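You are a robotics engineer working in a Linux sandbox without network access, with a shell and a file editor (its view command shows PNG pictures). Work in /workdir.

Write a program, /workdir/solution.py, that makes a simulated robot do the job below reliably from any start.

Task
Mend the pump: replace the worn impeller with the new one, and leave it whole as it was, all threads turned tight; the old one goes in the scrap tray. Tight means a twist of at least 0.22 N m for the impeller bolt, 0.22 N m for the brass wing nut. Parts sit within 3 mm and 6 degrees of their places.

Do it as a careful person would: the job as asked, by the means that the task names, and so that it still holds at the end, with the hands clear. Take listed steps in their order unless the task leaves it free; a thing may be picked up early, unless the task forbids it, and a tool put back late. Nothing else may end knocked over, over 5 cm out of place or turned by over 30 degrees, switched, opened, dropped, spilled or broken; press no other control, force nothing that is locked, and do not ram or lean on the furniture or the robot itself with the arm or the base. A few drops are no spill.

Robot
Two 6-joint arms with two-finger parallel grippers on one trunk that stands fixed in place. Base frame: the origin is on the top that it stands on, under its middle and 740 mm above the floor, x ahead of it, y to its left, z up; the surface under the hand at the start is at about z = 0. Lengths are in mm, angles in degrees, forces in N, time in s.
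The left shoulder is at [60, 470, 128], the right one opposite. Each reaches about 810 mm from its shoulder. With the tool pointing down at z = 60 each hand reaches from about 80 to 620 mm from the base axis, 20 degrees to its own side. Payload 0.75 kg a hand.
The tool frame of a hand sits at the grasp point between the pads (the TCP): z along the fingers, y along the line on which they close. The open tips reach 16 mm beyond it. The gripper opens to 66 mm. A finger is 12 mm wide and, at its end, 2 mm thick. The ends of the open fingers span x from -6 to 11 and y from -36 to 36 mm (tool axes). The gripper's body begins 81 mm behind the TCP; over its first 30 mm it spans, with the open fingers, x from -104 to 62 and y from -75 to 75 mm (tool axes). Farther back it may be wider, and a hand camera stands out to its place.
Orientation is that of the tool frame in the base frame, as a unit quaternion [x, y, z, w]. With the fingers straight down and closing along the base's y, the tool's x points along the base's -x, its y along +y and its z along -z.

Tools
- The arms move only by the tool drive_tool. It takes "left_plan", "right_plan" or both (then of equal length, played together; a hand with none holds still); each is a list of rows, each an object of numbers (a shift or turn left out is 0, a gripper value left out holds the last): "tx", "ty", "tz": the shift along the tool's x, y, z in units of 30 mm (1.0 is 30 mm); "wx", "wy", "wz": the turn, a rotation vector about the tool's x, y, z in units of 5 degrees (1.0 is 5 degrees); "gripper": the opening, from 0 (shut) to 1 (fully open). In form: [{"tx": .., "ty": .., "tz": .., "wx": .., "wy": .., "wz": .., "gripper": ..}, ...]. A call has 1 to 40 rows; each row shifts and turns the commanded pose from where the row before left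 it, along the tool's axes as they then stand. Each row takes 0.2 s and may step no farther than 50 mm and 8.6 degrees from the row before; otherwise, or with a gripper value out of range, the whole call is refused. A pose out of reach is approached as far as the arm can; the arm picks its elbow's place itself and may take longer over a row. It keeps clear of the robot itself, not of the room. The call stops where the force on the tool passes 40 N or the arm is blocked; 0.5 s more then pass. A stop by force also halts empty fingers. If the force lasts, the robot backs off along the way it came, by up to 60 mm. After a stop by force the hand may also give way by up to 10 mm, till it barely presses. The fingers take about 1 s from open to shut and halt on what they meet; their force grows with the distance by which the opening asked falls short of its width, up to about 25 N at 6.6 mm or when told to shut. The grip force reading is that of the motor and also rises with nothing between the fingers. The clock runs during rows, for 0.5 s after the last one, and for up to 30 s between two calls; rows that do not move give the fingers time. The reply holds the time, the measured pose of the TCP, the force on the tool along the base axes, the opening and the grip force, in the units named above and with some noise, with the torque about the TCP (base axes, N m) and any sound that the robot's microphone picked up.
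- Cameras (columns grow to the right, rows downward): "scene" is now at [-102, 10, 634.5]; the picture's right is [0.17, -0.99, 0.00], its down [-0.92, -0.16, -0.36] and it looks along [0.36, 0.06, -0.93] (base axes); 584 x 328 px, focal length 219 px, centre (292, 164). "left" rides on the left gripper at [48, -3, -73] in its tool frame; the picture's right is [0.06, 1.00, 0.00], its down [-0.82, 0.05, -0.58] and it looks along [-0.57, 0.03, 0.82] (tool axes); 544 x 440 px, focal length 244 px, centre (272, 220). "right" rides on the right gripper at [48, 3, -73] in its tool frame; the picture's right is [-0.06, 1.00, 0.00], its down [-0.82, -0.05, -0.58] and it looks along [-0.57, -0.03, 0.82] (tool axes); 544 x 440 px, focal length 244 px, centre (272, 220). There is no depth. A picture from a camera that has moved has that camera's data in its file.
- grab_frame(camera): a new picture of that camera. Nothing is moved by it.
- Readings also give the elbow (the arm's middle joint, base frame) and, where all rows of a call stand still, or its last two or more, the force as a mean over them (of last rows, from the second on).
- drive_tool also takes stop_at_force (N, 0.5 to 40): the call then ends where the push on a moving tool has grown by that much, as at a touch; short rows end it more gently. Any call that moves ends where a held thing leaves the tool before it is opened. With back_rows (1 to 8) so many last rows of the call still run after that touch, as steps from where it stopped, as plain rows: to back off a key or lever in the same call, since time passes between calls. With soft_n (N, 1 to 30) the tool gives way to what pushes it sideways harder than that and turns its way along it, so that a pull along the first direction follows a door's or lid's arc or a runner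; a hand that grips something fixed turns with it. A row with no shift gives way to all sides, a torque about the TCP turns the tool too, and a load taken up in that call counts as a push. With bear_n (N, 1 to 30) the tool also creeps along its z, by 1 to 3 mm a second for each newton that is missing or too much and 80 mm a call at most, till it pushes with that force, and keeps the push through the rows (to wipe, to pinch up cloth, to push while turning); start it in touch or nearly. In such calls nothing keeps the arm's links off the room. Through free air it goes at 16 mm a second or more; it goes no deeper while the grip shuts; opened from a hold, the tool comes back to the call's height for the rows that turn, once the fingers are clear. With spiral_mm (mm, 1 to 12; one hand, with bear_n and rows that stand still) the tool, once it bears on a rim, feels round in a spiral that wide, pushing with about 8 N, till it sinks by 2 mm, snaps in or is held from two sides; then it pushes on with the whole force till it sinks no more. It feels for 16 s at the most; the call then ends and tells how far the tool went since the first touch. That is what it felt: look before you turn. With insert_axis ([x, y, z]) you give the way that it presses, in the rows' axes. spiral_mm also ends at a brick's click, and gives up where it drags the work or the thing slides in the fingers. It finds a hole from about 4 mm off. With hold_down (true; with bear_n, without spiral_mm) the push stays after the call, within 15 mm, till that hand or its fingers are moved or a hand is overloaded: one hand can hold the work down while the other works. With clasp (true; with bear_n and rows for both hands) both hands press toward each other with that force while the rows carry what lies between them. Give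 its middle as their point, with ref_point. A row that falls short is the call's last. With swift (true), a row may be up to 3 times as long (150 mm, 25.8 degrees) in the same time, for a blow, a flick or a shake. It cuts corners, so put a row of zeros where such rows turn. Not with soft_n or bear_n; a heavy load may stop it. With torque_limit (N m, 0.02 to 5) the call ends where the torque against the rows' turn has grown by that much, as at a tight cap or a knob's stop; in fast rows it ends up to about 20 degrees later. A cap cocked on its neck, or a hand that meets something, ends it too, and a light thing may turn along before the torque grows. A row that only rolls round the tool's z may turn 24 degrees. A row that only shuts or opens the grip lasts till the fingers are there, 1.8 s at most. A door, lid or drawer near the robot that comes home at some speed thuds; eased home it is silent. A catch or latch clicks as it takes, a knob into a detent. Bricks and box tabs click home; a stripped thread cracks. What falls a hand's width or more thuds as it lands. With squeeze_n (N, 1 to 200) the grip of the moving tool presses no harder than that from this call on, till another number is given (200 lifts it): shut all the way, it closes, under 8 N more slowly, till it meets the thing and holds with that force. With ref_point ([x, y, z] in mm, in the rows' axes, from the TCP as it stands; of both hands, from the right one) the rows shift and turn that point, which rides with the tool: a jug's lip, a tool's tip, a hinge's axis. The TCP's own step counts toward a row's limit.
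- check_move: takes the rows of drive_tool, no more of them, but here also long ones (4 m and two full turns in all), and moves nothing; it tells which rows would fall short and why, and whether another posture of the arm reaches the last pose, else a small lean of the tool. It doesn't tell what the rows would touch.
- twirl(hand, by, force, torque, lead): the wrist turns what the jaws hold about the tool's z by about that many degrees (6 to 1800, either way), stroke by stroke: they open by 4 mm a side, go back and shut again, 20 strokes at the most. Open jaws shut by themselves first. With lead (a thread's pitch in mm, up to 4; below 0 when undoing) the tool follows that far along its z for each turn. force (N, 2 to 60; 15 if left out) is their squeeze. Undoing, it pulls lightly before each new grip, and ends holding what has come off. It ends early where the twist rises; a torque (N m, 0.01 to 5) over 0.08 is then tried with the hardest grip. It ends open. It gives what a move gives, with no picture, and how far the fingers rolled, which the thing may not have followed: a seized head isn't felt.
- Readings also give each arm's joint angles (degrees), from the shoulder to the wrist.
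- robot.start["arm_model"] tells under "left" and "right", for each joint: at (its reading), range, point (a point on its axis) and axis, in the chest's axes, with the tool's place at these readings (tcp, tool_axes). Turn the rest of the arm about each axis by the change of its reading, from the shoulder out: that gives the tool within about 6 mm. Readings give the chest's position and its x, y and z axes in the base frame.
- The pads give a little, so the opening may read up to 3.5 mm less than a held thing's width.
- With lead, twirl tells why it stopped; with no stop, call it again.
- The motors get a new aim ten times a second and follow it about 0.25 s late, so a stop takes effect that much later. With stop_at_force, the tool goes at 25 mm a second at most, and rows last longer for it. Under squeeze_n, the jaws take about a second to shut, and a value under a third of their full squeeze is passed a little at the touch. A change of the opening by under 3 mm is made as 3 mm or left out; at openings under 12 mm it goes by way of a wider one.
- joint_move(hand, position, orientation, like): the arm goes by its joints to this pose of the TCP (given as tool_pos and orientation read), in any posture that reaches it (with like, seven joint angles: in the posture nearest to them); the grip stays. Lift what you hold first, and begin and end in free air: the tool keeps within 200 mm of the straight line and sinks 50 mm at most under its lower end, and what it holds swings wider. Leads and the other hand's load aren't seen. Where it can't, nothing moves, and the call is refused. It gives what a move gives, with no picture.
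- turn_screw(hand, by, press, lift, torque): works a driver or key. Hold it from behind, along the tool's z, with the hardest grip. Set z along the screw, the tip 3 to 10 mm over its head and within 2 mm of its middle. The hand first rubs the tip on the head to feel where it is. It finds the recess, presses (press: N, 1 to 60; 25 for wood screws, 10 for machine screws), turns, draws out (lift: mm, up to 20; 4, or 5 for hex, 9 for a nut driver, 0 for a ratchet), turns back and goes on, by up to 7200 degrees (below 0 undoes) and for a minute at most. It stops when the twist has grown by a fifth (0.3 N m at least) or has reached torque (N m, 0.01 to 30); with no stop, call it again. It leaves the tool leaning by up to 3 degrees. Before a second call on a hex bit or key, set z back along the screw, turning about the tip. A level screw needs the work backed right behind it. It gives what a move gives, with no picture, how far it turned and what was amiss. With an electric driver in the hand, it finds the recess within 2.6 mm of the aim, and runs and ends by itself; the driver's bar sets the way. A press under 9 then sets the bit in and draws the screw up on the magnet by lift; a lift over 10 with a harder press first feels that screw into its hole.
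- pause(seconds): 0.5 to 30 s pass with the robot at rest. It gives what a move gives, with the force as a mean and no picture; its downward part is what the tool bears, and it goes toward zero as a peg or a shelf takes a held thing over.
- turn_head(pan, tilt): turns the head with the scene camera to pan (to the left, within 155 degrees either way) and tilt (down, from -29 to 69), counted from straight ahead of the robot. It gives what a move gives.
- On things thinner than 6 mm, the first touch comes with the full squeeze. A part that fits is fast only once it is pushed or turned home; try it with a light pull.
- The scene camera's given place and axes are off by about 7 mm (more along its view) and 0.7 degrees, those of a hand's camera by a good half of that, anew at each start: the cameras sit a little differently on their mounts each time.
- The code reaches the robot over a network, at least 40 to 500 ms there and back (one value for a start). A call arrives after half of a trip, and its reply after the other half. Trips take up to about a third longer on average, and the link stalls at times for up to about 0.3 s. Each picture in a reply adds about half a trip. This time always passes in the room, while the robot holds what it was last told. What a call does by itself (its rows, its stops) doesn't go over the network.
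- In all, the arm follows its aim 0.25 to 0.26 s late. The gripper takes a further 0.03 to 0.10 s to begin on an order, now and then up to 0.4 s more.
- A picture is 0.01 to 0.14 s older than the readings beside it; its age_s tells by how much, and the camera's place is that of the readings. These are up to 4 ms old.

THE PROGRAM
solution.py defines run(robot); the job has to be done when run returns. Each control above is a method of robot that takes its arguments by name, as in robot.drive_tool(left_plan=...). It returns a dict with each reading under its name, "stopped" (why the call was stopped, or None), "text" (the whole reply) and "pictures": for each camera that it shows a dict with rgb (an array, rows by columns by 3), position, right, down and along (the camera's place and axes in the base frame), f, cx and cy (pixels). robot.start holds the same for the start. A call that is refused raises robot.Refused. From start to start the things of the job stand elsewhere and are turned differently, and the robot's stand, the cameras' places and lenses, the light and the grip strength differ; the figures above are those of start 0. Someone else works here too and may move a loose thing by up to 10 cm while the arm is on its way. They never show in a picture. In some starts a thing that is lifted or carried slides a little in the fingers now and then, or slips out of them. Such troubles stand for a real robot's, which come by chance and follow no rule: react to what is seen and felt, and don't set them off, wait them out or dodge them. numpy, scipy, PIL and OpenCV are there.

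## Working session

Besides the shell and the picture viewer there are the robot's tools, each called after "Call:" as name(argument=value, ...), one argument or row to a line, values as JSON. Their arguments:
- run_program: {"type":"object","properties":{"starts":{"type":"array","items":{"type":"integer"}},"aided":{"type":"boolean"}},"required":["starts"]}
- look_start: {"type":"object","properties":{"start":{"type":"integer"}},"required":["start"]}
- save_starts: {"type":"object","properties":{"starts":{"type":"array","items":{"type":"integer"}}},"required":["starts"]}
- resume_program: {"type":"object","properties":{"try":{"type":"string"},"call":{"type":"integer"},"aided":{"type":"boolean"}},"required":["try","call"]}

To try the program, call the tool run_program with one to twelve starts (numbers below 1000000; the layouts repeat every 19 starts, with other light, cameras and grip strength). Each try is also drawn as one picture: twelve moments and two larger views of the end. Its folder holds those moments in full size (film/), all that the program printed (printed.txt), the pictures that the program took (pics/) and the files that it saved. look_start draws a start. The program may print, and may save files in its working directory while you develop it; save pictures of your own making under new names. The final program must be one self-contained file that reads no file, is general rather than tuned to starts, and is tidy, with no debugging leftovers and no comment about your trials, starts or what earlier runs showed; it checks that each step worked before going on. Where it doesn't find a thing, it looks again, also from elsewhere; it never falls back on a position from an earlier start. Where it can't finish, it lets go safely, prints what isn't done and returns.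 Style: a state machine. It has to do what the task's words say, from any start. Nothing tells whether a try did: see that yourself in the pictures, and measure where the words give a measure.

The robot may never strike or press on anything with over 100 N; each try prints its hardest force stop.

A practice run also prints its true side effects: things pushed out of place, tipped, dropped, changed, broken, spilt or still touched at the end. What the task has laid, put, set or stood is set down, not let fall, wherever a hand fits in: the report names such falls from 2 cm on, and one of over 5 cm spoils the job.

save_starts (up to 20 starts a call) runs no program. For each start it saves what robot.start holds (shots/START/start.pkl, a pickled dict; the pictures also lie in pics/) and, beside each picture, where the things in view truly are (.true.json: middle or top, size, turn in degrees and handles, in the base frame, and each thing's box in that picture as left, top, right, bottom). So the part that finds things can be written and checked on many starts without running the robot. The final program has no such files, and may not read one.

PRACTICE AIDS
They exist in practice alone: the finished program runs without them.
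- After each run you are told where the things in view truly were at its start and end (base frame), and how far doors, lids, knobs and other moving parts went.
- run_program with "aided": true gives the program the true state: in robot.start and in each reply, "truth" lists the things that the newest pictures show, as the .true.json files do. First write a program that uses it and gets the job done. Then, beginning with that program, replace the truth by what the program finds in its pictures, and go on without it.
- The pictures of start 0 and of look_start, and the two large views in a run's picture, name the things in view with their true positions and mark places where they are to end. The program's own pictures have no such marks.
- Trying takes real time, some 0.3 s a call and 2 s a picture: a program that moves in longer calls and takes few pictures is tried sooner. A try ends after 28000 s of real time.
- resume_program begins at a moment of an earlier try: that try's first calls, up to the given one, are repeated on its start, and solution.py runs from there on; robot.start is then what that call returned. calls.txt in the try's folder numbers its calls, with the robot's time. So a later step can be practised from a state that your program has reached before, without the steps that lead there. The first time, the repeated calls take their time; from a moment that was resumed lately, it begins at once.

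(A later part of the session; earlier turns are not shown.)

```bash
cd /workdir && sed -n 430,839p src/e_job.py
```

```text
        return upright(tip, yaw) @ inverse(self.key.held)

    def key_tip(self):
        return apply(self.right.tool(), self.key.held[:3, 3])

    def key_yaws(self):
        """The yaws through which the right hand swings the key: those that keep it best in reach and off the trunk."""
        arm, top, margins = self.right, self.thread(self.bolt)[:3, 3], {}
        for yaw in arm.azimuth(top) + np.arange(-28, 53, 4):
            T = self.key_at(top + UP * 28, yaw)
            q = arm.posture(T)
            if q is not None:
                margins[yaw] = min(q[2] - arm.BEND, arm.clearance(T, POLE[None]).min() - 5)
        yaws = [yaw for yaw in sorted(margins, key=margins.get)[-19:] if margins[yaw] > 0]
        require(len(yaws) > 10, "the key cannot be swung far enough")
        return np.arange(min(yaws), max(yaws) + 1, 4)

    def sight_key(self):
        """Looks at the bolt and the key's tip from three sides. Gives the bolt's top as the right arm has it.

        A small mismatch is put down to the arms, the rest to the key having slid in the fingers."""
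        left, right, key, top, views = self.left, self.right, self.key, self.thread(self.bolt)[:3, 3], []
        lowest, obstacles = pose(top - self.key_tip()) @ right.tool(), self.obstacles()
        looks = [hand(top - 80 * heading(yaw) + UP * 78, yaw, 45) for yaw in left.azimuth(top) + np.arange(-40, 36, 5)]
        looks = [T for T in looks if left.posture(T) is not None and left.clearance(T, obstacles).min() > 5
                 and left.between_hands(T, lowest) > 40]
        require(len(looks) > 3, "there is no room to look at the key")
        left.grip(66)
        for look in (looks[0], looks[len(looks) // 2], looks[-1]):
            left.travel(look, Part.CRUISE * (apart(left.tool()[:3, 3], top) > 90))
            view, self.bolt.pose = left.view(), pose(top)
            view.hide(BOLT, self.bolt.see(view, 6))
            view.camera = inverse(right.tool()) @ pose(top - self.bolt.pose[:3, 3]) @ view.camera
            view.matched = (BOLT, pose(top))  # DEV
            views.append(view)
        for view in views:
            view.camera = right.tool() @ view.camera
        felt, seen = right.tool() @ key.held, key.align_from_aside(views)
        note('  sight', seen[:3, 3] - top, 'd', gap(felt, seen))  # DEV
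        mismatch = felt[:3, 3] - seen[:3, 3]
        mismatch /= max(np.linalg.norm(mismatch) / 3, 1)
        key.held = inverse(right.tool()) @ pose(mismatch) @ seen
        return top + mismatch

    def set_key(self, yaw):
        """Stands the key's tip in the mouth of the bolt's socket. Gives the bolt's top as the right arm has it."""
        arm, key, top = self.right, self.key, self.thread(self.bolt)[:3, 3]
        self.travel(arm, self.key_at(top + UP * 44, arm.azimuth(top)))
        arm.move(self.key_at(top + UP * 35, arm.azimuth(top)), self.key_at(top + UP * 28, yaw))
        for height in (22, 14):
            arm.glide(key.held[:3, 3], top + UP * height, near=0)
            top = self.sight_key()
            if apart(self.key_tip(), top) > 4 or self.key_tip()[2] < top[2] + height - 8:
                arm.move(self.key_at(top + UP * 24, yaw))
        for attempt in range(4):
            arm.glide(key.held[:3, 3], top + UP * 2.5, near=12)
            if apart(self.key_tip(), top) < 0.7 + 0.15 * attempt:
                break
            arm.glide(key.held[:3, 3], top + UP * 15, near=-9)
        short = arm.glide(key.held[:3, 3], top, beyond=7, near=9)
        self.rest(self.left)
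        require(-5 < short < 1.5, "the key has missed the socket")
        return top

    def swing_key(self, way, wanted):
        """Sets the key on the bolt and swings it, anticlockwise if way is 1, pushing lightly so that it drops in.

        Ends early at the wanted twist. Gives how far the key turned in the socket, and the most twist."""
        arm, key = self.right, self.key
        yaws = self.key_yaws()[::way]
        top = self.set_key(yaws[0])
        depths, twists, turned = [top[2] - self.key_tip()[2]], [0.0], 0.0
        for yaw in yaws[1:]:
            arm.move(self.key_at(top - UP * 7.5, yaw), rest=2, pressing=True)
            self.last_swing = yaw
            depths.append(top[2] - self.key_tip()[2])
            twists.append(way * arm.twist())
            note('  swing', round(yaw), self.key_tip() - top, twists[-1], arm.read('contact_force'), self.truth(self.bolt))  # DEV
            require(key.is_gripped() and depths[-1] < 7, "the key has slipped")
            turned += 4 * (turned > 0 or depths[-1] > min(depths[0] + 1.5, 2.3))
            if min(twists[-2:]) > wanted or way > 0 and turned > 45:
                break
        return turned, min(twists[-2:])

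    def sight_hole(self):
        """Carries the key to its block and looks past its tip. Gives the mouth of its hole."""
        arm, key, mouth = self.right, self.key, self.key_home @ shift(z=BLOCK_TOP - KEY_TIP)
        self.carry(key, [mouth], 60)
        arm.move(mouth @ shift(-14, 37, 32) @ inverse(key.held), rest=2)
        view = arm.view()
        mouth = search([view.edge_rating(KEY_HOLE)], [mouth], 12, 0.5)
        mouth, share = fit([(view, KEY_HOLE)], mouth, [5, 5, 0.1, 0.1, 0.1, 0.1], bloom=1)
        note('  hole', gap(self.key_home, mouth), float(share))  # DEV
        require(share > 0.6, "the key's hole is not to be seen")
        return mouth

    # ---- states

    def look_over_bench(self):
        for arm in self.arms:
            arm.grip(66)
            self.rest(arm)
        view = self.spot_from_above(self.strainer, self.key, self.new, self.tray)
        studs = view.locate("brass", self.strainer.pose[:3, 3] + UP * 14, 2, 72)[0]
        self.pump, self.key_home = upright(self.strainer.pose[:3, 3], bearing(studs[:3, 0]) % 180), self.key.pose
        note('pump yaw', bearing(self.pump[:3, 0]))  # DEV
        self.choose_parking(view, self.strainer, *self.nuts)
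        return self.calibrate_cameras

    def calibrate_cameras(self):
        for arm, place in ((self.left, self.parking[self.strainer]), (self.right, self.parking[self.nuts[1]])):
            for yaw in arm.azimuth(place) + np.array([0, -30, 30, -60]):
                self.travel(arm, hand(place + UP * 150 - 40 * heading(yaw), yaw))
                if arm.find_mount():
                    break
            else:
                raise Trouble(f"the {arm.side} camera does not show its fingers")
            self.rest(arm)
        return self.survey_pump

    def survey_pump(self):
        survey = Survey(self.arms)
        for arm in self.arms[::-1]:
            for back, rise, yaw, lean in ((90, 90, 90, 15), (50, 60, 30, 10)):
                self.travel(arm, hand(self.pump[:3, 3] + [0, arm.sign * back, rise], -arm.sign * yaw, lean))
                self.strainer.pose = self.pump
                seen = self.find(self.strainer, 30 if back > 50 else 10, arm.view())
                self.pump = survey.add(arm, seen @ spin(180 * (seen[1, 0] < 0)))
            self.rest(arm)
        self.strainer.pose = self.pump
        self.spot_from_above(self.strainer)
        self.scene_error = self.scene_error + self.strainer.pose[:3, 3] - self.pump[:3, 3]
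        view = self.spot_from_above(self.key, self.new, self.tray)
        self.key.pose = self.key_home = upright(self.key.pose[:3, 3], wrap(bearing(self.key.pose[:3, 0]), 180))
        self.choose_parking(view, self.strainer, *self.nuts)
        return self.undo_nut

    def undo_nut(self):
        if self.is_on_thread(self.nut):
            self.grip_on_thread(self.nut)
            self.unscrew(self.nut)
        return self.park_nut

    def park_nut(self):
        self.park(self.nut, self.any_way_round(self.parking[self.nut]))
        if self.nut is self.nuts[0]:
            self.nut = self.nuts[1]
            return self.undo_nut
        self.strainer.pose = self.pump
        return self.lift_strainer

    def lift_strainer(self):
        self.pick(self.strainer, 25, [-90])
        return self.park_strainer

    def park_strainer(self):
        strainer = self.strainer
        self.park(strainer, [upright(self.parking[strainer] + UP * strainer.STAND, bearing(self.pump[:3, 0]))])
        self.done("open the pump")
        return self.take_key

    def take_key(self):
        key, arm = self.key, self.right
        if key.held is None:
            self.reach_for(key)
            self.key_home = key.pose = key.pose @ spin(180 * (key.pose[:3, 0] @ arm.tool()[:3, 0] > 0))
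            self.take_hold(key)
            require(self.lift(key, 45), "the key sticks in its block")
        self.swung = False
        return self.turn_bolt

    def turn_bolt(self):
        """Loosens or tightens the bolt with the key. A key that has slid far in the fingers is taken anew."""
        key = self.key
        if key.held is None:
            return self.take_key
        self.carry(key, [at_height(self.key_home, BLOCK_TOP)], 60)
        note('  slid', key.slide())  # DEV
        if key.slide() > 9:
            return self.return_key
        if self.closing:
            self.swung = self.swing_key(-1, self.KEY_TWIST)[1] > self.KEY_TWIST
        else:
            self.swung = self.swing_key(1, 0.9)[0] > 35
        if self.swung and self.closing:
            self.done("tighten the impeller bolt")
        return self.draw_key

    def draw_key(self):
        """Eases the key back from the end of its swing until it comes out of the socket."""
        arm, key, top = self.right, self.key, self.thread(self.bolt)[:3, 3]
        if key.held is not None and apart(self.key_tip(), top) < 20:
            for back in (5, 9, 2, 13):
                yaw = self.last_swing + (back if self.closing else -back)
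                arm.move(self.key_at(self.key_tip(), yaw), pressing=True)
                if self.lift(key, 18):
                    break
                arm.relax()
            else:
                raise Trouble("the key sticks in the socket")
            arm.move(self.key_at(top + UP * 30, arm.azimuth(top)))
        return self.return_key if self.swung else self.turn_bolt

    def return_key(self):
        key, arm = self.key, self.right
        if key.held is not None:
            mouth = self.sight_hole() @ shift((0, 0, 2.5, -2.5)[key.misses % 4])
            arm.move(mouth @ shift(z=26) @ inverse(key.held))
            short = arm.glide(key.held[:3, 3], mouth[:3, 3], beyond=14, force=5)
            if short > -11:
                key.held, key.misses = key.held @ shift(z=-short), key.misses + 1
                raise Trouble("the key has come down beside its hole")
            self.lower(key, np.r_[self.key_tip()[:2], self.key_home[2, 3]], near=3, force=4, within=14)
            self.let_go(key)
        key.pose = self.key_home
        self.find(key)
        self.rest(arm)
        if not self.swung:
            return self.take_key
        return self.seat_strainer if self.closing else self.undo_bolt

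    def undo_bolt(self):
        bolt, arm = self.bolt, self.left
        if self.is_on_thread(bolt):
            self.grip_on_thread(bolt)
            twists = []
            for _ in range(4):
                arm.roll(12)
                twists.append(arm.twist())
            note('  try', np.array(twists))  # DEV
            if np.mean(twists[1:]) > 0.145:
                self.let_go(bolt)
                self.rest(arm)
                return self.take_key
            self.unscrew(bolt)
        self.rest(arm)
        self.worn.pose = self.on_pump(0, IMPELLER_SEAT)
        return self.lift_worn_impeller

    def lift_worn_impeller(self):
        self.pick(self.worn, 30)
        self.hand_at_shaft = self.right.tool() if self.hand_at_shaft is None else self.hand_at_shaft
        return self.scrap_worn_impeller

    def scrap_worn_impeller(self):
        worn, tray, arm = self.worn, self.tray, self.right
        self.pick(worn, 30)
        looks = [hand(tray.pose[:3, 3] + UP * 215 - 67 * heading(yaw), yaw, worn.LEAN) for yaw in range(0, 360, 15)]
        self.travel(arm, self.best_pose(tray, looks))
        view = arm.view()
        view.hide(IMPELLER_BULK, worn.see(view))
        self.find(tray, 20, view)
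        self.carry(worn, self.any_way_round(tray.pose[:3, 3]), 50)
        self.lower(worn, tray.pose[:3, 3], near=4, within=10)
        self.let_go(worn)
        view = arm.view()
        view.hide(IMPELLER_BULK, worn.see(view, 12))
        offset = inverse(tray.see(view, 6)) @ worn.pose
        require(np.abs(offset[:2, 3]).max() < 28 and offset[2, 3] < 10, "the worn impeller is not in the tray")
        self.rest(arm)
        self.done("scrap the worn impeller")
        with suppress(Trouble):
            self.spot_from_above(self.new)
        return self.seat_new_impeller

    def seat_new_impeller(self):
        new, arm, seat = self.new, self.right, self.seat_of(self.new)[:3, 3]
        if self.is_seated(new):
            return self.check_new_impeller
        self.pick(new, 25 if new.pose[2, 3] > 50 else 15)
        yaw = bearing(self.hand_at_shaft[:3, 0]) - bearing(arm.tool()[:3, 0]) + bearing((arm.tool() @ new.held)[:3, 0])
        self.carry(new, [upright(seat, yaw)], 45)
        self.slip_over(new, seat)
        self.let_go(new)
        return self.check_new_impeller

    def check_new_impeller(self):
        new, seat = self.new, self.seat_of(self.new)
        self.travel(self.right, pose(seat[:3, 3] + UP * 72, self.hand_at_shaft[:3, :3]))
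        new.pose = shift(z=2) @ seat
        self.find(new)
        self.rest(self.right)
        if not self.is_seated(new):
            return self.seat_new_impeller
        self.done("seat the new impeller")
        self.closing = True
        return self.start_bolt

    def start_bolt(self):
        if not self.is_on_thread(self.bolt):
            self.set_on_thread(self.bolt)
            self.bolt.held = None
        return self.screw_bolt

    def screw_bolt(self):
        if not self.is_on_thread(self.bolt):
            return self.start_bolt
        if self.bolt.undone > 1:
            self.screw_down(self.bolt)
        self.rest(self.left)
        return self.take_key

    def seat_strainer(self):
        strainer, seat = self.strainer, self.seat_of(self.strainer)
        if not self.is_seated(strainer):
            self.pick(strainer, 25 if strainer.pose[2, 3] > 100 else 10)
            self.carry(strainer, [seat], 35)
            self.slip_over(strainer, seat[:3, 3])
            self.let_go(strainer)
            self.find(strainer)
        require(self.is_seated(strainer), "the strainer does not sit")
        self.done("seat the strainer")
        self.nut = self.nuts[0]
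        return self.start_nut

    def start_nut(self):
        """Sets a nut on its stud, gives it half a turn and pulls lightly: the thread has to hold it back."""
        nut, arm = self.nut, self.nut.arm
        if not self.is_on_thread(nut):
            self.set_on_thread(nut)
            self.stroke(nut)
            raised = apply(arm.tool(), nut.held[:3, 3]) + UP * 12
            if arm.glide(nut.held[:3, 3], raised, force=4, near=-9) < 3 and nut.is_gripped():
                nut.misses += 1
                raise Trouble(f"the {nut.name} has missed its thread")
            nut.held = None
        return self.tighten_nut

    def tighten_nut(self):
        if not self.is_on_thread(self.nut):
            return self.start_nut
        require(self.screw_down(self.nut), f"the {self.nut.name} does not get tight")
        require(self.nut.undone < 5, f"the {self.nut.name} binds before it is home")
        self.rest(self.nut.arm)
        self.done(f"tighten the {self.nut.name}")
        if self.nut is self.nuts[0]:
            self.nut = self.nuts[1]
            return self.start_nut
        return None

    # ---- running

    def back_off(self):
        """After a trouble: brings the hands clear, with what they still hold."""
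        for arm in self.arms:
            part, low = self.load(arm), arm.tool()[2, 3] < 290
            if part is not None and not part.is_gripped():
                part.pose, part.held, part.lost = levelled(arm.tool() @ part.held), None, True
                with suppress(Trouble):
                    arm.grip(20)
            elif part is self.key:
                arm.relax()
                self.lift(part, 12 * low)
            elif part is not None and low and not self.lift(part, 30, force=6):
                part.pose, part.held = levelled(arm.tool() @ part.held), None
            if self.load(arm) is None and low:
                arm.relax()
                arm.grip(min(arm.opening() + 18, 66))
                arm.move(arm.drawn_in(shift(z=40) @ arm.tool()), pace=15)
            self.rest(arm)

    def find_lost_parts(self):
        for part in self.parts:
            if part.lost:
                self.hunt(part)

    def put_down(self, part):
        """Gets a held part out of the hand: the key into its block, anything else onto a free place of the bench."""
        if part is self.key:
            self.return_key()
        else:
            self.choose_parking(self.scene(), part)
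            self.park(part, self.any_way_round(self.parking[part] + UP * part.STAND))

    def give_up(self):
        for _ in range(3):
            for arm in self.arms:
                with suppress(*FAILURES):
                    self.back_off()
                if self.load(arm) is not None:
                    with suppress(*FAILURES):
                        self.put_down(self.load(arm))
        print("Not done:", ", ".join(self.todo))

    def run(self, state=None):  # DEV
    #F def run(self):
        state, visits, troubled = state or self.look_over_bench, Counter(), False  # DEV
        #F state, visits, troubled = self.look_over_bench, Counter(), False
        while state is not None:
            self.checkpoint(state)  # DEV
            visits[state, self.nut, self.closing] += 1
            if visits[state, self.nut, self.closing] > self.VISITS:
                self.give_up()
                return
            try:
                if troubled:
                    self.back_off()
                    self.find_lost_parts()
                state, troubled = state(), False
            except FAILURES as trouble:
                print(f"{state.__name__}: {trouble}")
                note('TROUBLE', repr(trouble))  # DEV
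                troubled = True
        print("The pump is mended.")

    def checkpoint(self, state): pass  # DEV


def run(robot):
    Job(robot).run()
```

```bash
cd /workdir && cat src/d_parts.py
```

```text
# ---------------------------------------------------------------- the parts


class Part:
    """A loose part: how it is seen and gripped, where it was seen last, and how it sits in the hand if it is held."""

    GRIP_HEIGHT = 0.0       # of the pads above the part's origin
    PAD = np.zeros(3)       # the point of the hand that goes there
    LEAN = 0.0
    YAWS = range(0, 360, 15)
    OPENING, WIDTH = 52.0, 0.0
    STAND = 0.0             # its origin's height when it stands on the bench
    ROOM = 45.0             # the free radius that it needs there
    CRUISE = 215.0          # the height at which the hand clears everything with it
    COLOUR, RADIUS, MIDDLE, FILL = "brass", 0.0, 0.0, (0.0, 0.0)    # the patch of colour that it makes
    OBLONG = False          # whether that patch shows how it is turned
    GUIDED = 0.0            # the height above its seat from which the shaft or the studs lead it

    def __init__(self, name, arm, T):
        self.name, self.arm, self.pose = name, arm, T
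        self.held, self.lost, self.misses = None, False, 0

    def grasp(self, yaw):
        """The hand's pose in the part's frame."""
        return hand(UP * self.GRIP_HEIGHT, yaw, self.LEAN) @ pose(-self.PAD)

    def grip_point(self):
        return self.pose[:3, 3] + UP * self.GRIP_HEIGHT

    def is_gripped(self):
        return self.arm.shut and abs(self.arm.opening() - self.WIDTH) < 2.5

    def spot(self, view, span, centre):
        """Finds the part roughly, by its colour, at the height where it was and within a span of a centre."""
        centre = np.r_[centre[:2], self.pose[2, 3] + self.MIDDLE]
        T, fill = view.locate(self.COLOUR, centre, span, self.RADIUS, 1 + span / 150)
        note('  spot', self.name, T[:3, 3], fill)  # DEV
        require(self.FILL[0] < fill < self.FILL[1], f"the {self.name} is not to be seen")
        self.pose = upright(T[:3, 3] - UP * self.MIDDLE, bearing((T if self.OBLONG else self.pose)[:3, 0]))

    def see(self, view, span=5.0):
        """Finds the part exactly: in the hand, within a short span of where it was, or by colour within a long one."""
        if self.held is not None:
            self.pose = self.arm.tool() @ self.held
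        if span > 30:
            self.spot(view, span, self.pose[:3, 3])
        T, share = self.align(view, min(span, 24), span > 30)
        note('  see', self.name, T[:3, 3], round(bearing(T[:3, 0])), round(tilt(T), 1), 'd', gap(self.pose, T)[:3], float(share))  # DEV
        require(share > 1, f"the {self.name} is not where it was expected")
        self.pose = T
        if self.held is not None:
            self.held = inverse(self.arm.tool()) @ T
        return T

    def raised(self, span):
        """The poses to try at different heights: a held part may have slid down in the fingers."""
        heights = np.linspace(-span / 3, span / 3, 5) if self.held is None else (0, -2, -4, -6, -8)
        return [shift(z=z) @ self.pose for z in heights]

    def align(self, view, span, any_yaw):
        """Fits the part's shape. Gives its pose, and how well it matches (1 is just enough)."""
        raise NotImplementedError


class Strainer(Part):
    GRIP_HEIGHT, OPENING, WIDTH = 18.0, 66.0, 31.1
    COLOUR, RADIUS, MIDDLE, FILL = "grey", 82.0, -6.0, (0.55, 1.2)
    STAND, ROOM, CRUISE, GUIDED = 34.0, 76.0, 225.0, 4.0

    def align(self, view, span, any_yaw):
        yaws = range(-90, 90, 3) if any_yaw else range(-6, 7, 2)
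        guesses = [T @ spin(yaw) for T in self.raised(span) for yaw in yaws]
        T = search([view.hole_rating(HOLES)], guesses, span, 1.5)
        for _ in range(2):
            T, share = fit([(view, STRAINER)], T, [30, 30, 30, 5, 5, 5])
        return T, share / 0.3


class Fastener(Part):
    """A threaded part that the fingers spin by half turns."""

    HALF_TURNS = 13         # from tight to free
    PITCH = 1.0
    SINK = 0.0              # the share of its rise by which the fingers take it deeper
    undone = 0              # half turns

    def rise(self):
        return self.PITCH / 2 * np.clip(self.undone, 0, self.HALF_TURNS)

    def grip_point(self):
        return super().grip_point() - UP * self.SINK * self.rise()

    def count_half_turn(self, way):
        before = self.rise()
        self.undone += way
        self.pose = shift(z=self.rise() - before) @ self.pose


class Nut(Fastener):
    GRIP_HEIGHT, PAD, OPENING, WIDTH = 19.5, np.array([1, 0, 0]), 52.0, 14.6
    YAWS, ROOM = (0, 180), 40.0
    RADIUS, MIDDLE, FILL = 22.0, 12.0, (0.12, 0.7)
    PITCH, SINK = 1.25, 0.35

    def is_tight(self, twist):
        """The reading has the wrist's friction in it."""
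        return twist > 0.58

    def align(self, view, span, any_yaw):
        if self.held is None:
            guesses = [self.pose @ spin(yaw) for yaw in range(-90, 90, 10)]
            slack = [5, 5, 0.5 if self.pose[2, 3] < 50 else 0.1, 0.1, 0.1, 30]
        else:
            yaws = bearing(self.arm.tool()[:3, 0]) + np.arange(-30, 31, 10)
            guesses = [upright(T[:3, 3], yaw) for T in self.raised(span) for yaw in yaws]
            slack = [0.1, 0.1, 3, 2, 2, 30]
        T, overlap = view.match(NUT, "brass", guesses, slack)
        return T, overlap / 0.7


class Impeller(Part):
    GRIP_HEIGHT, PAD, LEAN, OPENING, WIDTH = 10.5, np.array([4, 0, 11.5]), 22.0, 37.0, 25.3
    YAWS = range(9, 360, 60)    # the fingers go down between the vanes
    RADIUS, MIDDLE, FILL = 40.0, 6.0, (0.6, 1.25)
    GUIDED = 10.0

    def align(self, view, span, any_yaw):
        T = search([view.edge_rating(IMPELLER)], self.raised(span), span, 0.8)
        T, share = fit([(view, IMPELLER)], T, [5, 5, 4, 3, 3, 0.1] if self.held is not None else [5, 5, 4, 1, 1, 0.1])
        if self.held is None:
            T = search([view.edge_rating(VANES)], [T @ spin(yaw) for yaw in range(-30, 30, 2)], 0, 1)
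        return T, share / 0.4


class NewImpeller(Impeller):
    def raised(self, span):
        """The shaft's end may also have tipped it in the fingers, and it may stick there, cocked, at any height."""
        if self.held is not None:
            pivot = self.arm.tool() @ pose(self.PAD)
            tips = [pivot @ pose(turn=rot([0, angle, 0])) @ inverse(pivot) for angle in (0, -7, 7)]
            return [tip @ T for T in super().raised(span) for tip in tips]
        if self.pose[2, 3] < 50 or span < 10:
            return super().raised(span)
        level = [at_height(levelled(self.pose), IMPELLER_SEAT + z) for z in range(-4, 23, 2)]
        return level + [T @ pose(turn=rot(7 * heading(yaw))) for T in level[7:] for yaw in range(0, 360, 45)]


class WornImpeller(Impeller):
    COLOUR = "rust"


class Bolt(Fastener):
    GRIP_HEIGHT, OPENING, WIDTH = 4.8, 34.0, 18.4
    COLOUR, RADIUS, MIDDLE, FILL = "steel", 10.0, -6.0, (0.6, 1.25)
    SINK, STAND = 0.75, 22.0

    def is_tight(self, twist):
        """Finger-tight will do. The fingers slip off the round collar soon after it has come home."""
        return twist > (0.14 if self.undone > 2 else 0.095)

    def align(self, view, span, any_yaw):
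        if self.held is None:
            steps = np.arange(-span, span + 0.1, 3)
            guesses, slack = [shift(x, y) @ self.pose for x in steps for y in steps], [5, 5, 0.1, 0.1, 0.1, 0.1]
        else:
            guesses, slack = self.raised(span), [0.1, 0.1, 3, 0.1, 0.1, 0.1]
        T, overlap = view.match(BOLT, "steel", guesses, slack)
        return T, overlap / 0.65


class Key(Part):
    GRIP_HEIGHT, LEAN, OPENING, WIDTH = 106.5, 30.0, 45.0, 13.9
    YAWS, CRUISE = (0, 180), 280.0
    COLLAR = 85.3           # where the yellow begins, above the tip
    COLOUR, RADIUS, MIDDLE, FILL = "yellow", 42.0, 108.0, (0.07, 0.6)
    OBLONG = True

    def slide(self):
        """How far the middle of the held key's handle is from between the pads."""
        return np.linalg.norm(apply(self.held, UP * self.GRIP_HEIGHT))

    def align(self, view, span, any_yaw):
        if self.held is None:
            T, overlap = view.match(KEY_HANDLE, "brass", [self.pose], [9, 9, 0.5, 0.1, 0.1, 10])
            return T, overlap / 0.75
        grip = self.pose @ shift(z=self.GRIP_HEIGHT)
        bar, overlap = view.match(KEY_BAR, "brass", [shift(z=z) @ grip for z in range(-18, 7, 3)], [3, 3, 8, 2, 4, 2])
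        view.hide(KEY_BAR, bar)
        grip = pose(bar[:3, 3], grip[:3, :3])
        swings = [grip @ pose(turn=rot([a, b, 0])) @ shift(z=-self.GRIP_HEIGHT)
                  for a in np.arange(-7, 7.1, 0.5) for b in np.arange(-10, 10.1, 0.6)]
        T = search([view.edge_rating(view.facing(KEY_SHAFT, self.pose))], swings, 0, 1)
        T, share, end_share = self.fit_shaft([view], T, 0.5)
        return T, min(overlap / 0.8, share / 0.35, end_share / 0.4)

    def align_from_aside(self, views):
        """Finds the held key in views from several sides: its height by its yellow collar, its tip by its shaft."""
        felt, heights, collars = self.arm.tool() @ self.held, np.arange(62, 105, 0.5), []
        for view in views:
            across = np.arange(-10, 11)[:, None] * heading(bearing(view.camera[:3, 3] - felt[:3, 3]) + 90)
            widths = view.chart("yellow", apply(felt, heights[:, None] * UP)[:, None] + across).sum(1)
            collars.append(heights[np.argmax(widths > 4)])
        ratings = [view.edge_rating(view.facing(KEY_SHAFT, felt)) for view in views]
        guesses = [felt @ shift(z=np.median(collars) - self.COLLAR + z) for z in np.arange(-3, 3.1, 0.6)]
        T, share, _ = self.fit_shaft(views, search(ratings, guesses, 14, 0.7), 2)
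        require(share > 0.45, "the key's shaft is not to be seen")
        return T

    def fit_shaft(self, views, T, slide):
        """Fits the shaft of the held key, which may swing and slide in the grip. Also gives the shares that match."""
        down = np.r_[0, 0, -self.GRIP_HEIGHT, np.zeros(7)]
        sights = [(view, view.facing(KEY_SHAFT, T) + down) for view in views]
        grip, share = fit(sights, T @ shift(z=self.GRIP_HEIGHT), [slide] * 3 + [4, 4, 0.1], (3, 3, 2, 2, 2), 1)
        T = grip @ shift(z=-self.GRIP_HEIGHT)
        end_share = fit([(view, view.facing(KEY_END, T)) for view in views], T, [0.001] * 6, (2,), 1)[1]
        note('  shaft', float(share), float(end_share))  # DEV
        return T, share, end_share


class Tray(Part):
    STAND = TRAY_FLOOR
    COLOUR, RADIUS, MIDDLE, FILL = "red", 68.0, 18.0, (0.6, 1.3)

    def align(self, view, span, any_yaw):
        steps = np.linspace(-span, span, 5)
        guesses = [upright(self.pose[:3, 3] + [x, y, 0], yaw) for x in steps for y in steps for yaw in range(0, 90, 10)]
        T, overlap = view.match(TRAY, "red", guesses, [9, 9, 0.02, 0.01, 0.01, 10])
        return T, overlap / 0.7
```

```bash
cd /workdir && cat src/c_arm.py
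```

```text
# ---------------------------------------------------------------- the robot


class Link:
    """The robot and its latest readings."""

    def __init__(self, robot):
        self.robot = robot
        self.reading = dict(robot.start)

    def call(self, name, **arguments):
        try:
            reply = getattr(self.robot, name)(**arguments)
        except self.robot.Refused as refusal:
            raise Trouble(f"{name} was refused: {refusal}")
        self.reading.update(reply)
        return reply

    def picture(self, camera):
        return self.call("grab_frame", camera=camera)["pictures"][camera]


class Arm:
    """One arm. Its poses are corrected for the joints' zero errors, its moves for their stiction."""

    JOINTS = [0, 1, 3, 4, 5, 6]
    WRIST = 200.0                                               # behind the TCP
    BEND = 28.0                                                 # of the elbow, at the least, for fine work
    STIFFNESS = np.array([2.5, 2.4, 4.0, 0.7, 1.5, 0.2])        # N m per degree
    PLAY = np.array([0.15, 0.9, 0.4, 0.15, 0.18, 0.25])         # how far a moving joint trails its aim
    TRUST = np.array([0.15, 0.6, 0.3, 0.3, 0.3, 0.2])           # weight of the felt against the reckoned lead
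    FINE = np.array([0.06, 0.08, 0.08, 0.12, 0.12, 0.3])        # the least turn that is worth asking for
    BODY = np.array([(0, y, -96, 26) for y in (-62, -30, 0, 30, 62)]    # the gripper as balls: centre and radius
                    + [(0, s * 42, -52, 20) for s in (1, -1)] + [(3, s * 32, -18, 13) for s in (1, -1)]
                    + [(55, 0, -84, 24), (-78, 0, -135, 32), (0, 0, -150, 45), (0, 0, -200, 50)], float)

    def __init__(self, link, side):
        self.link, self.side = link, side
        self.sign = 1 if side == "left" else -1
        model = link.reading["arm_model"][side]
        chest = pose(link.reading["chest position"], np.array(link.reading["chest axes"]).T)
        axes = np.array(model["axis"])[self.JOINTS] @ chest[:3, :3].T
        self.axes = axes / np.linalg.norm(axes, axis=1, keepdims=True)
        self.points = apply(chest, np.array(model["point"])[self.JOINTS])
        self.limits = np.array(model["range"])[self.JOINTS]
        self.zero = np.array(model["at"])[self.JOINTS]
        self.home = chest @ pose(model["tcp"], Rotation.from_matrix(np.array(model["tool_axes"]).T).as_matrix())
        self.shoulder = self.points[1]
        self.bias = np.zeros(6)
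        self.aim, self.play = None, self.PLAY
        self.mount = inverse(self.reported()) @ camera_pose(link.reading["pictures"][side])
        self.wood, self.shut = None, False

    # ---- where it is

    def read(self, name):
        return np.array(self.link.reading[f"{self.side}_{name}"])

    def opening(self):
        return float(self.read("opening"))

    def twist(self):
        """The torque with which the hand turns things anticlockwise, as seen from above."""
        return -float(self.read("ft_torque")[2])

    def reported(self):
        return pose(self.read("tool_pos"), Rotation.from_quat(self.read("orientation")).as_matrix())

    def kinematics(self, q):
        """The tool's pose at joint angles q, and its change per degree of each joint."""
        T, axes, points = np.eye(4), [], []
        for axis, point, turn in zip(self.axes, self.points, rot(self.axes * (q - self.zero)[:, None])):
            axes.append(T[:3, :3] @ axis)
            points.append(apply(T, point))
            T = T @ pose(point - turn @ point, turn)
        T = T @ self.home
        return T, np.hstack([np.radians(np.cross(axes, T[:3, 3] - np.array(points))), axes]).T

    def angles(self):
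        """The true joint angles: the rounded readings, refined by the reported pose, plus the zero errors."""
        q = self.read("joint angles")[self.JOINTS]
        T, J = self.kinematics(q)
        weighted = J.T / np.repeat([0.06, 0.04], 3) ** 2
        return q + np.linalg.solve(weighted @ J + np.eye(6) / 0.04 ** 2, weighted @ gap(T, self.reported())) + self.bias

    def tool(self):
        return self.kinematics(self.angles())[0]

    def azimuth(self, position):
        return bearing(position - self.shoulder)

    def lead(self):
        """How far each joint's aim is ahead of the joint, from the motors' torques and from what was asked."""
        T, J = self.kinematics(self.angles())
        at_wrist = np.degrees(J[:3].T) + np.cross(J[3:].T, -self.WRIST * T[:3, 2])
        torques = np.r_[at_wrist[:3] @ self.read("contact_force") / 1000, J[3:, 3:].T @ self.read("ft_torque")]
        felt = -torques / self.STIFFNESS
        if self.aim is None:
            return felt
        reckoned = self.aim - self.angles()
        return reckoned + self.TRUST * (felt - reckoned)

    # ---- what it sees

    def view(self):
        view = View(self.link.picture(self.side), self.tool() @ self.mount, self.wood)
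        view.hide(finger_solid(self.opening()), self.tool())
        return view

    def find_mount(self):
        """Finds where the hand's camera truly sits, from the open fingers over the bare bench."""
        picture = self.link.picture(self.side)
        wood = View(picture, self.tool() @ self.mount, np.zeros(3))
        column, row = wood.centre.astype(int)
        between = np.s_[row - 100:row + 60, column - 45:column + 45]
        self.wood = np.array([np.median(channel[between]) for channel in (wood.light, wood.red, wood.yellow)])
        view, outline = View(picture, self.mount, self.wood), finger_outline(self.opening())
        T = search([view.edge_rating(outline)], [shift(z=z) for z in range(-14, 15, 2)], 12, 0.6)
        T, share = fit([(view, outline)], T, [6, 6, 6, 0.3, 0.3, 0.3])
        note('mount', self.side, gap(np.eye(4), T), share, self.wood)  # DEV
        if share > 0.6:
            self.mount = inverse(T) @ self.mount
        return share > 0.6

    # ---- where it can go

    def solve(self, target, q):
        """The joint angles near q for a pose, or None."""
        for _ in range(30):
            T, J = self.kinematics(q)
            error = gap(T, target)
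            if np.abs(error).max() < 0.005:
                return q
            step = np.linalg.solve(J.T @ J + 1e-4 * np.eye(6), J.T @ error)
            q = q + step * min(1, 20 / np.abs(step).max())
        return None

    def allows(self, q, margin=1.0):
        return np.all((q - self.bias > self.limits[:, 0] + margin) & (q - self.bias < self.limits[:, 1] - margin))

    def posture(self, target):
        """The joint angles for a pose, with the elbow up, or None where the arm cannot take it."""
        azimuth = self.azimuth(target[:3, 3])
        turn = wrap(bearing(-target[:3, 0]) - azimuth)
        q = self.solve(target, np.array([-self.sign * azimuth, 10, 80, 0, 90, self.sign * turn]))
        if q is None:
            return None
        q[5] = wrap(q[5])
        return q if self.allows(q) else None

    def drawn_in(self, T):
        """The pose, brought toward the shoulder as far as it takes for the elbow to stay bent."""
        for way in range(0, 80, 8):
            nearer = pose(-way * heading(self.azimuth(T[:3, 3]))) @ T
            q = self.posture(nearer)
            if q is not None and q[2] > self.BEND - 5:
                return nearer
        return T

    def clearance(self, T, obstacles):
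        """How far the gripper at T keeps from upright cylinders (x, y, radius, top), and the forearm from the trunk."""
        balls = np.c_[apply(T, self.BODY[:, :3]), self.BODY[:, 3]][:, None]
        gaps = np.maximum(apart(balls, obstacles) - obstacles[:, 2], balls[..., 2] - obstacles[:, 3]) - balls[..., 3]
        forearm = np.linspace(balls[-1, 0, :3], self.shoulder, 20)
        return np.r_[gaps.min(0), apart(forearm, POLE).min() - POLE[2] - 35]

    def between_hands(self, *poses):
        """How far two grippers at these poses keep from each other."""
        one, other = (apply(T, self.BODY[:, :3]) for T in poses)
        return np.min(np.linalg.norm(one[:, None] - other, axis=2) - self.BODY[:, 3:] - self.BODY[:, 3])

    def line(self, q, target, pace):
        """Joint angles along the straight line from q to a pose, a row apart; the wrist rolls within its range."""
        start, end = self.kinematics(q)[0], self.posture(target)
        require(end is not None, f"a place is out of the {self.side} arm's reach")
        lean = np.cross(start[:3, 2], target[:3, 2])
        size = np.linalg.norm(lean)
        lean *= np.degrees(np.arctan2(size, start[:3, 2] @ target[:3, 2])) / (size + 1e-12)
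        way = np.r_[target[:3, 3] - start[:3, 3], lean]
        swing = np.linalg.norm(lean) + abs(end[5] - q[5] - end[0] + q[0])
        count = int(np.ceil(max(np.linalg.norm(way[:3]) / pace, swing / 6.0, 1)))
        path, first = [], q
        for k in range(1, count + 1):
            q = self.solve(nudge(start, way * k / count), q)
            require(q is not None and self.allows(np.r_[q[:5], 0], -2), f"a way leaves the {self.side} arm's reach")
            path.append(np.r_[q[:5], first[5] + (end[5] - first[5]) * k / count])
        return path

    # ---- how it moves

    def drive(self, rows, **options):
        """Plays rows. Gives whether a torque limit ended them; any other stop is a trouble."""
        stopped = self.link.call("drive_tool", **{f"{self.side}_plan": rows}, **options)["stopped"]
        if stopped:
            note('   STOP', stopped)  # DEV
            self.aim = None
            require("torque_limit" in options and "torque" in stopped, stopped)
        return bool(stopped)

    def move(self, *targets, pace=35.0, rest=0, pressing=False):
        """Goes through poses on straight lines, leading each joint by its stiction in the way that it is to turn.

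        A greater lead that a joint has is kept, unless it comes from pressing on something."""
        path = [self.angles()]
        for target in targets:
            path += self.line(path[-1], target, pace)
        anchor, turned, lead, way = path[0].copy(), path[0].copy(), self.lead(), np.zeros(6)
        before, rows = self.kinematics(anchor + lead - self.bias)[0], []
        for q in path[1:]:
            moving = np.abs(q - anchor) > self.FINE
            turning = moving & (np.sign(q - anchor) != way)
            way[moving], turned[turning], anchor[moving] = np.sign(q - anchor)[moving], anchor[turning], q[moving]
            lead = way * (self.play if pressing else np.maximum(self.play, way * lead))
            after = self.kinematics(q + lead - self.bias)[0]
            rows += as_rows(inverse(before) @ after)
            before = after
        rows += [{}] * rest
        self.aim = None
        for k in range(0, len(rows), 40):
            self.drive(rows[k:k + 40])
        dragged = (way * (self.angles() - turned) > 0.6) & (not pressing)
        self.aim = self.angles() + way * self.play
        self.play = np.where(dragged, np.clip(way * self.lead(), 0.6 * self.PLAY, 1.7 * self.PLAY), self.play)
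        self.aim = np.where(dragged, self.angles() + way * self.play, path[-1] + lead)

    def travel(self, target, height):
        """Rises to a height, crosses round the trunk and comes down to a pose."""
        here = self.tool()
        way = [self.drawn_in(at_height(T, height)) if T[2, 3] < height else T for T in (here, target)]
        line = np.linspace(way[0][:3, 3], way[1][:3, 3], 21)
        nearest = np.argmin(apart(line, POLE))
        if 0 < nearest < 20 and apart(line[nearest], POLE) < 175:
            corner = np.r_[185 * heading(bearing(line[nearest] + [20, 0, 0]))[:2], line[nearest, 2]]
            way.insert(1, self.drawn_in(pose(corner, way[int(nearest > 10)][:3, :3])))
        self.move(*way[int(here[2, 3] >= height):], target, rest=2)

    def push(self, way):
        """Shifts the aim along the base's axes without turning it."""
        if self.aim is not None:
            self.aim = self.solve(pose(way) @ self.kinematics(self.aim)[0], self.aim)
        self.drive(as_rows(pose(self.tool()[:3, :3].T @ way)))

    def glide(self, point, goal, beyond=0.0, force=4.0, near=6.0, guided=-1.0):
        """Steers a point of the hand up or down the plumb line through goal, in steps that are shortest when near.

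        From `guided` before the goal it steers no more. Goes on past goal by `beyond`, or ends where the hand
        bears with `force`. Gives how far short of the goal it is."""
        frame = rot(UP * self.azimuth(goal))
        errors, free = [(apply(self.tool(), point) - goal) @ frame], []
        way = -1 if beyond > 1 else -np.sign(errors[0][2])
        load = 0  # DEV
        while way * errors[-1][2] < beyond - 0.7 and len(errors) < 90:
            size = np.clip((-way * errors[-1][2] - near) / 3, 1, 3)
            limit = size * np.array([0.5, 1]) * (-way * errors[-1][2] > guided)
            self.push(frame @ np.r_[np.clip(-0.6 * errors[-1][:2], -limit, limit), way * size])
            errors.append((apply(self.tool(), point) - goal) @ frame)
            load = -way * self.read("contact_force")[2]
            gained = [way * (errors[-1][2] - before[2]) for before in errors[::-1]]
            if gained[1] > 0.5:
                free.append(load)
            stalled = len(gained) > 2 and gained[2] < 0.5 * size
            bearing_with = load - (np.clip(np.median(free), 4, 13) if free else 12)
            stuck = len(gained) > 12 and gained[12] < 1 or way > 0 and self.angles()[2] < self.BEND - 10
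            if stuck or bearing_with > (force if stalled else force + 8):
                break
        note('    glide', len(errors), np.median(free) if free else None, float(load), np.round(np.array(errors[-5:]).T, 1).tolist())  # DEV
        return -way * errors[-1][2]

    def relax(self):
        """Takes the strain out of the joints, so that the hand stays put when it lets go."""
        self.move(self.tool())

    def grip(self, opening):
        self.shut = opening == 0
        self.drive([{"gripper": opening / 66}, {}])
        return self.opening()

    def roll(self, angle, pace=20.0, **options):
        """Rolls the hand about its own axis, anticlockwise from above. Gives whether a torque limit ended it."""
        count = int(np.ceil(abs(angle) / pace))
        stopped = self.drive([{"wz": -angle / count / 5}] * count, **options)
        if self.aim is not None:
            self.aim[5] = self.angles()[5] + np.sign(angle) * self.sign * self.play[5]
        return stopped


class Survey:
    """Works out the pump's place and the joints' zero errors from the hands' sightings of the pump."""

    def __init__(self, arms):
        self.arms, self.sightings = arms, []

    def add(self, arm, seen):
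        """Takes in a sighting, corrects the arms and gives the pump's pose."""
        self.sightings.append((self.arms.index(arm), arm.angles() - arm.bias, inverse(arm.tool()) @ seen))
        spread = np.r_[np.tile([0.7, 0.7, 0.7, 2.5, 2.5, 2.5], 2), 50, 50, 0.7, 20]
        guess = at_height(levelled(seen), STRAINER_TOP)

        def pump_at(x):
            return nudge(guess, np.r_[x[12:15], 0, 0, x[15]])

        def misfit(x):
            errors = [gap(self.arms[k].kinematics(q + x[6 * k:6 * k + 6])[0] @ relative, pump_at(x))
                      for k, q, relative in self.sightings]
            return np.r_[(np.array(errors) / np.repeat([0.7, 0.25], 3)).ravel(), x / spread]

        x = least_squares(misfit, np.zeros(16), method="lm").x
        for k, each in enumerate(self.arms):
            each.bias, each.aim = x[6 * k:6 * k + 6], None
        note('survey', x[:12], pump_at(x)[:3, 3], 'res', np.abs(misfit(x)[:-16]).max())  # DEV
        return pump_at(x)
```

```bash
cd /workdir && cat lg.sh; ls runs | tail -14; ls runs/067_start232 | head -80; grep -n "start_nut" runs/067_start232/log.txt | head
```

```text
#!/bin/bash
# lg.sh run from_regex nlines
awk -v pat="$2" '$0 ~ pat {p=1} p' runs/$1/log.txt | sed -E 's/ +/ /g; s/; the commanded.*//' | grep -vE "${4:-^ shaft}" | cut -c1-${W:-150} | head -${3:-30}
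066_start220
066_start221
067_start220
067_start222
067_start223
067_start224
067_start225
067_start226
067_start227
067_start228
067_start229
067_start230
067_start231
067_start232
calls.txt
cp0000_look_over_bench.pkl
cp0006_calibrate_cameras.pkl
cp0012_survey_pump.pkl
cp0024_undo_nut.pkl
cp0141_park_nut.pkl
cp0166_undo_nut.pkl
cp0251_park_nut.pkl
cp0278_lift_strainer.pkl
cp0312_park_strainer.pkl
cp0338_take_key.pkl
cp0375_turn_bolt.pkl
cp0444_draw_key.pkl
cp0451_return_key.pkl
cp0504_undo_bolt.pkl
cp0617_lift_worn_impeller.pkl
cp0655_scrap_worn_impeller.pkl
cp0690_seat_new_impeller.pkl
cp0716_seat_new_impeller.pkl
cp0819_check_new_impeller.pkl
cp0822_start_bolt.pkl
cp0846_screw_bolt.pkl
cp0902_take_key.pkl
cp0939_turn_bolt.pkl
cp1007_draw_key.pkl
cp1022_return_key.pkl
cp1077_seat_strainer.pkl
cp1139_start_nut.pkl
cp1197_tighten_nut.pkl
cp1283_start_nut.pkl
cp1340_start_nut.pkl
cp1361_start_nut.pkl
cp1388_start_nut.pkl
cp1400_start_nut.pkl
cp1416_start_nut.pkl
cp1434_start_nut.pkl
cp1452_start_nut.pkl
film
film.png
log.txt
pics
printed.txt
solution.py
trace.txt
v
296:== start_nut call 1139 t 1442.3
332:== start_nut call 1283 t 1654.9
345:== start_nut call 1340 t 1712.5
352:== start_nut call 1361 t 1739.4
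359:== start_nut call 1388 t 1774.0
364:== start_nut call 1400 t 1789.1
372:== start_nut call 1416 t 1823.7
380:== start_nut call 1434 t 1866.2
388:== start_nut call 1452 t 1908.7
```

```bash
cd /workdir && sed -n 296,400p runs/067_start232/log.txt | sed -E 's/ +/ /g' | grep -v "screw\|tight " | cut -c1-190 | head -70
```

```text
== start_nut call 1139 t 1442.3
 best -1.06 -114
 see left wing nut [ 47.94 239.58 -0.15] 66 0.0 d [ 0.06 -0.06 -0.24] 1.33
 see left wing nut [ 48.04 239.31 0.31] 66 0.0 d [ 0.1 -0.27 0.46] 1.34
 glide 13 6.45 6.9 [[0.4, -0.1, -0.4, -0.3, -0.3], [0.2, 0.1, 0.5, 0.5, 0.6], [3.1, 1.7, 1.2, 0.9, 0.4]]
 see left wing nut [ 48.31 240.19 1.57] 66 0.1 d [0.27 0.87 1.26] 1.33
 glide 10 9.8 11.0 [[-1.6, -0.9, -0.6, -0.8, -1.0], [-0.7, -0.9, 0.6, 0.9, 0.7], [-10.2, -7.7, -4.8, -2.4, 0.3]]
 see strainer [187.03 49.71 142.68] 90 0.8 d [-1.81 -0.28 0.6 ] 2.7
 see left wing nut [195.61 121.71 184.99] -130 1.4 d [-0.01 0.08 -0.04] 1.37
 stud [0.71 0.4 0. ] 1.0 0.42
 glide 23 5.3 15.4 [[0.1, 0.2, -0.0, -0.0, -0.0], [0.2, 0.4, 0.5, 0.5, 0.5], [2.3, 1.6, 0.3, 0.3, 0.3]]
 glide 5 None 18.3 [[0.0, -0.0, -0.1, -0.1, -0.1], [0.0, 0.1, 0.1, 0.0, -0.0], [-12.0, -12.0, -12.0, -11.9, -11.8]]
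== tighten_nut call 1197 t 1504.1
 glide 11 5.95 7.2 [[-1.8, -1.3, 0.1, -0.2, -0.5], [-0.1, -0.2, -0.2, -0.2, -0.2], [-5.2, -4.3, -1.2, -0.8, -0.1]]
 glide 6 5.7 5.7 [[0.0, 1.1, 1.9, 2.5, 2.5], [0.1, 0.3, 0.4, 0.3, 0.2], [1.8, 1.7, 1.7, 1.4, -0.2]]
 glide 7 6.6 6.6 [[-0.0, 0.0, -0.4, -0.9, -0.5], [-0.4, -0.5, -0.6, -0.5, -0.7], [-1.8, -1.8, -1.7, -1.3, 0.9]]
 glide 7 5.0 4.9 [[0.1, 0.7, 1.5, 2.0, 0.8], [-0.3, 0.4, 0.4, 0.8, 0.8], [2.4, 2.4, 2.4, 1.8, -0.1]]
 STOP stopped in row 6 (left hand): the torque grew by the amount asked; the commanded pose is now the measured one
== start_nut call 1283 t 1654.9
 best -6.75 61
 see right wing nut [ 84.13 -134.72 0.74] -120 0.0 d [ 0.01 -0.05 -0.25] 1.37
 see right wing nut [ 84.39 -134.51 1.08] -120 0.0 d [0.26 0.21 0.33] 1.36
 glide 11 4.9 4.1 [[-0.5, -1.0, -0.5, -0.0, -0.0], [-0.5, -0.5, -0.6, -0.5, -0.6], [4.7, 3.1, 2.0, 1.0, 0.2]]
 see right wing nut [ 85. -135.2 1.8] -120 0.0 d [ 0.6 -0.68 0.72] 1.35
 glide 11 7.85 8.4 [[-0.8, 0.2, -0.3, 0.4, -0.2], [0.6, -0.6, -0.5, -0.5, -0.5], [-8.7, -7.2, -4.4, -1.6, 1.5]]
 see strainer [188.85 48.85 143.78] 90 0.9 d [ 0.01 -1.14 1.7 ] 2.34
 see right wing nut [178.76 -5.12 186.82] -46 1.3 d [ 0.14 0.14 -0.24] 1.33
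 stud [ 1.06 -0.9 -0. ] 0.88 0.18
 glide 23 3.8 7.6 [[-0.4, -0.3, -0.2, 0.4, 1.0], [0.4, -0.1, -0.3, -0.3, -0.3], [-0.0, 0.1, 0.1, 0.3, -0.2]]
 glide 5 6.55 6.3 [[0.0, -1.2, -1.2, -0.5, 0.3], [0.0, -0.1, 0.2, 0.2, 0.2], [-12.0, -10.3, -7.6, -2.9, 0.7]]
TROUBLE Trouble('the right wing nut has missed its thread')
== start_nut call 1340 t 1712.5
 glide 10 6.9 8.2 [[-0.5, -0.1, -0.6, -0.7, -0.2], [0.4, 0.3, 0.4, 0.1, -0.1], [-15.3, -10.5, -7.4, -5.0, 1.1]]
 see strainer [188.67 48.76 143.89] 90 1.1 d [-0.17 -1.23 1.81] 2.41
 see right wing nut [177.56 3.44 206.25] -57 7.7 d [-0.38 -0.11 10.26] 1.19
 stud [ 1.01 -0.65 -0. ] 0.85 0.22
 glide 8 4.2 7.3 [[-0.9, -0.2, -0.6, -0.2, 0.0], [0.2, 0.1, -0.2, -0.3, 0.1], [10.9, 10.8, 9.5, 9.5, 9.4]]
TROUBLE Trouble('the right wing nut stops 9 mm above its place')
== start_nut call 1361 t 1739.4
 glide 11 6.6 7.1 [[-0.2, -0.2, -0.5, -0.5, -0.2], [0.3, 0.4, 0.1, 0.3, 0.2], [-13.7, -10.1, -6.6, -3.6, -0.0]]
 see strainer [188.83 48.65 143.95] 90 1.1 d [-0.01 -1.34 1.87] 2.33
 see right wing nut [179.46 -6.08 198.34] -58 13.8 d [-0.24 0.05 0.15] 1.18
 stud [ 0.96 -0.85 -0. ] 0.97 0.2
 glide 13 4.05 8.4 [[0.1, 0.1, -0.4, -0.5, -0.6], [-0.7, -0.3, 0.2, 0.3, 0.5], [9.6, 9.6, 9.5, 9.6, 9.5]]
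TROUBLE Trouble('the right wing nut stops 10 mm above its place')
== start_nut call 1388 t 1774.0
 glide 11 6.85 6.9 [[-0.1, -0.4, -0.6, -0.0, 0.0], [0.0, -0.1, 1.0, 0.8, 0.7], [-14.1, -10.6, -7.8, -3.4, 0.4]]
 SOUND heard: thud
 STOP stopped in row 21 (right hand): the held thing left the tool; the commanded pose is now the measured one
TROUBLE Trouble('stopped in row 21 (right hand): the held thing left the tool; the commanded pose is now the measured one')
== start_nut call 1400 t 1789.1
 spot right wing nut [ 257.22 -597.27 12. ] 0.0
 spot right wing nut [ 215.05 -597.2 12. ] 0.01
 spot right wing nut [ 221.12 -374.47 12. ] 0.0
 spot right wing nut [ 147.72 -293.4 12. ] 0.0
 spot right wing nut [ 221.12 -374.47 12. ] 0.0
 spot right wing nut [ 156.84 -295.47 12. ] 0.0
TROUBLE Trouble('the right wing nut is nowhere to be seen')
== start_nut call 1416 t 1823.7
 spot right wing nut [ 275.5 -597.21 12. ] 0.01
 spot right wing nut [ 182.24 -298.86 12. ] 0.0
 spot right wing nut [ 221.12 -374.47 12. ] 0.0
 spot right wing nut [ 164.94 -300.52 12. ] 0.0
 spot right wing nut [ 221.12 -374.47 12. ] 0.0
 spot right wing nut [ 221.12 -374.47 12. ] 0.0
TROUBLE Trouble('the right wing nut is nowhere to be seen')
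== start_nut call 1434 t 1866.2
 spot right wing nut [ 260.11 -597.11 12. ] 0.01
 spot right wing nut [ 250.43 -598.84 12. ] 0.01
 spot right wing nut [ 221.12 -374.47 12. ] 0.0
```

```bash
cd /workdir && ls runs/067_start232/v | awk '$0>"1280"' | tr '\n' ' '; echo; cat vw.py | head -40; sed -n '1305,1345p' runs/067_start232/calls.txt | cut -c1-150
```

```text
1286.jpg 1288.jpg 1300.jpg 1312.jpg 1353.jpg 1375.jpg raw0000.pkl raw0006.pkl raw0012.pkl raw0024.pkl raw0141.pkl raw0166.pkl raw0251.pkl raw0278.pkl raw0312.pkl raw0338.pkl raw0375.pkl raw0444.pkl raw0451.pkl raw0504.pkl raw0617.pkl raw0655.pkl raw0690.pkl raw0716.pkl raw0819.pkl raw0822.pkl raw0846.pkl raw0902.pkl raw0939.pkl raw1007.pkl raw1022.pkl raw1077.pkl raw1139.pkl raw1197.pkl raw1283.pkl raw1340.pkl raw1361.pkl raw1388.pkl raw1400.pkl raw1416.pkl raw1434.pkl raw1452.pkl raw1467.pkl 
"""vw.py run:n[:crop] ... -> v/a.png of overlays (rotated 180)"""
import sys,glob,cv2,numpy as np
from vis0 import show
ims=[]
for a in sys.argv[1:]:
    p=a.split(':'); fs=sorted(glob.glob(f'runs/{p[0]}/v/[0-9]*.jpg')); f=[f for f in fs if int(f[-8:-4])>=int(p[1])][0]; im=cv2.imread(f)[::-1,::-1,::-1]
    if len(p)>2: im=im[280:760,248:840]
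    im=cv2.resize(im,(444,360),interpolation=cv2.INTER_AREA); cv2.putText(im,p[0][-2:]+':'+f[-8:-4],(4,16),0,.55,(255,255,255),2); ims.append(im)
show(ims,3)
1305 1677.0 s drive_tool
1306 1677.9 s drive_tool
1307 1678.7 s drive_tool
1308 1679.6 s drive_tool
1309 1680.4 s drive_tool
1310 1681.2 s drive_tool
1311 1686.9 s drive_tool
1312 1687.0 s grab_frame
1313 1688.1 s drive_tool
1314 1688.9 s drive_tool
1315 1689.8 s drive_tool
1316 1690.6 s drive_tool
1317 1691.4 s drive_tool
1318 1692.2 s drive_tool
1319 1693.1 s drive_tool
1320 1693.9 s drive_tool
1321 1694.7 s drive_tool
1322 1695.7 s drive_tool
1323 1696.6 s drive_tool
1324 1697.4 s drive_tool
1325 1698.2 s drive_tool
1326 1699.0 s drive_tool
1327 1699.9 s drive_tool
1328 1700.7 s drive_tool
1329 1701.5 s drive_tool
1330 1702.4 s drive_tool
1331 1703.2 s drive_tool
1332 1704.0 s drive_tool
1333 1704.9 s drive_tool
1334 1705.7 s drive_tool
1335 1706.5 s drive_tool
1336 1709.2 s drive_tool
1337 1710.0 s drive_tool
1338 1710.8 s drive_tool
1339 1711.6 s drive_tool
1340 1712.5 s drive_tool
1341 1714.1 s drive_tool
1342 1715.0 s drive_tool
1343 1715.8 s drive_tool
1344 1716.6 s drive_tool
1345 1717.4 s drive_tool
```

```bash
cd /workdir && export OMP_NUM_THREADS=1 && python3 vw.py 067_start232:1312 067_start232:1353 067_start232:1375
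```

```text
(no output)
```

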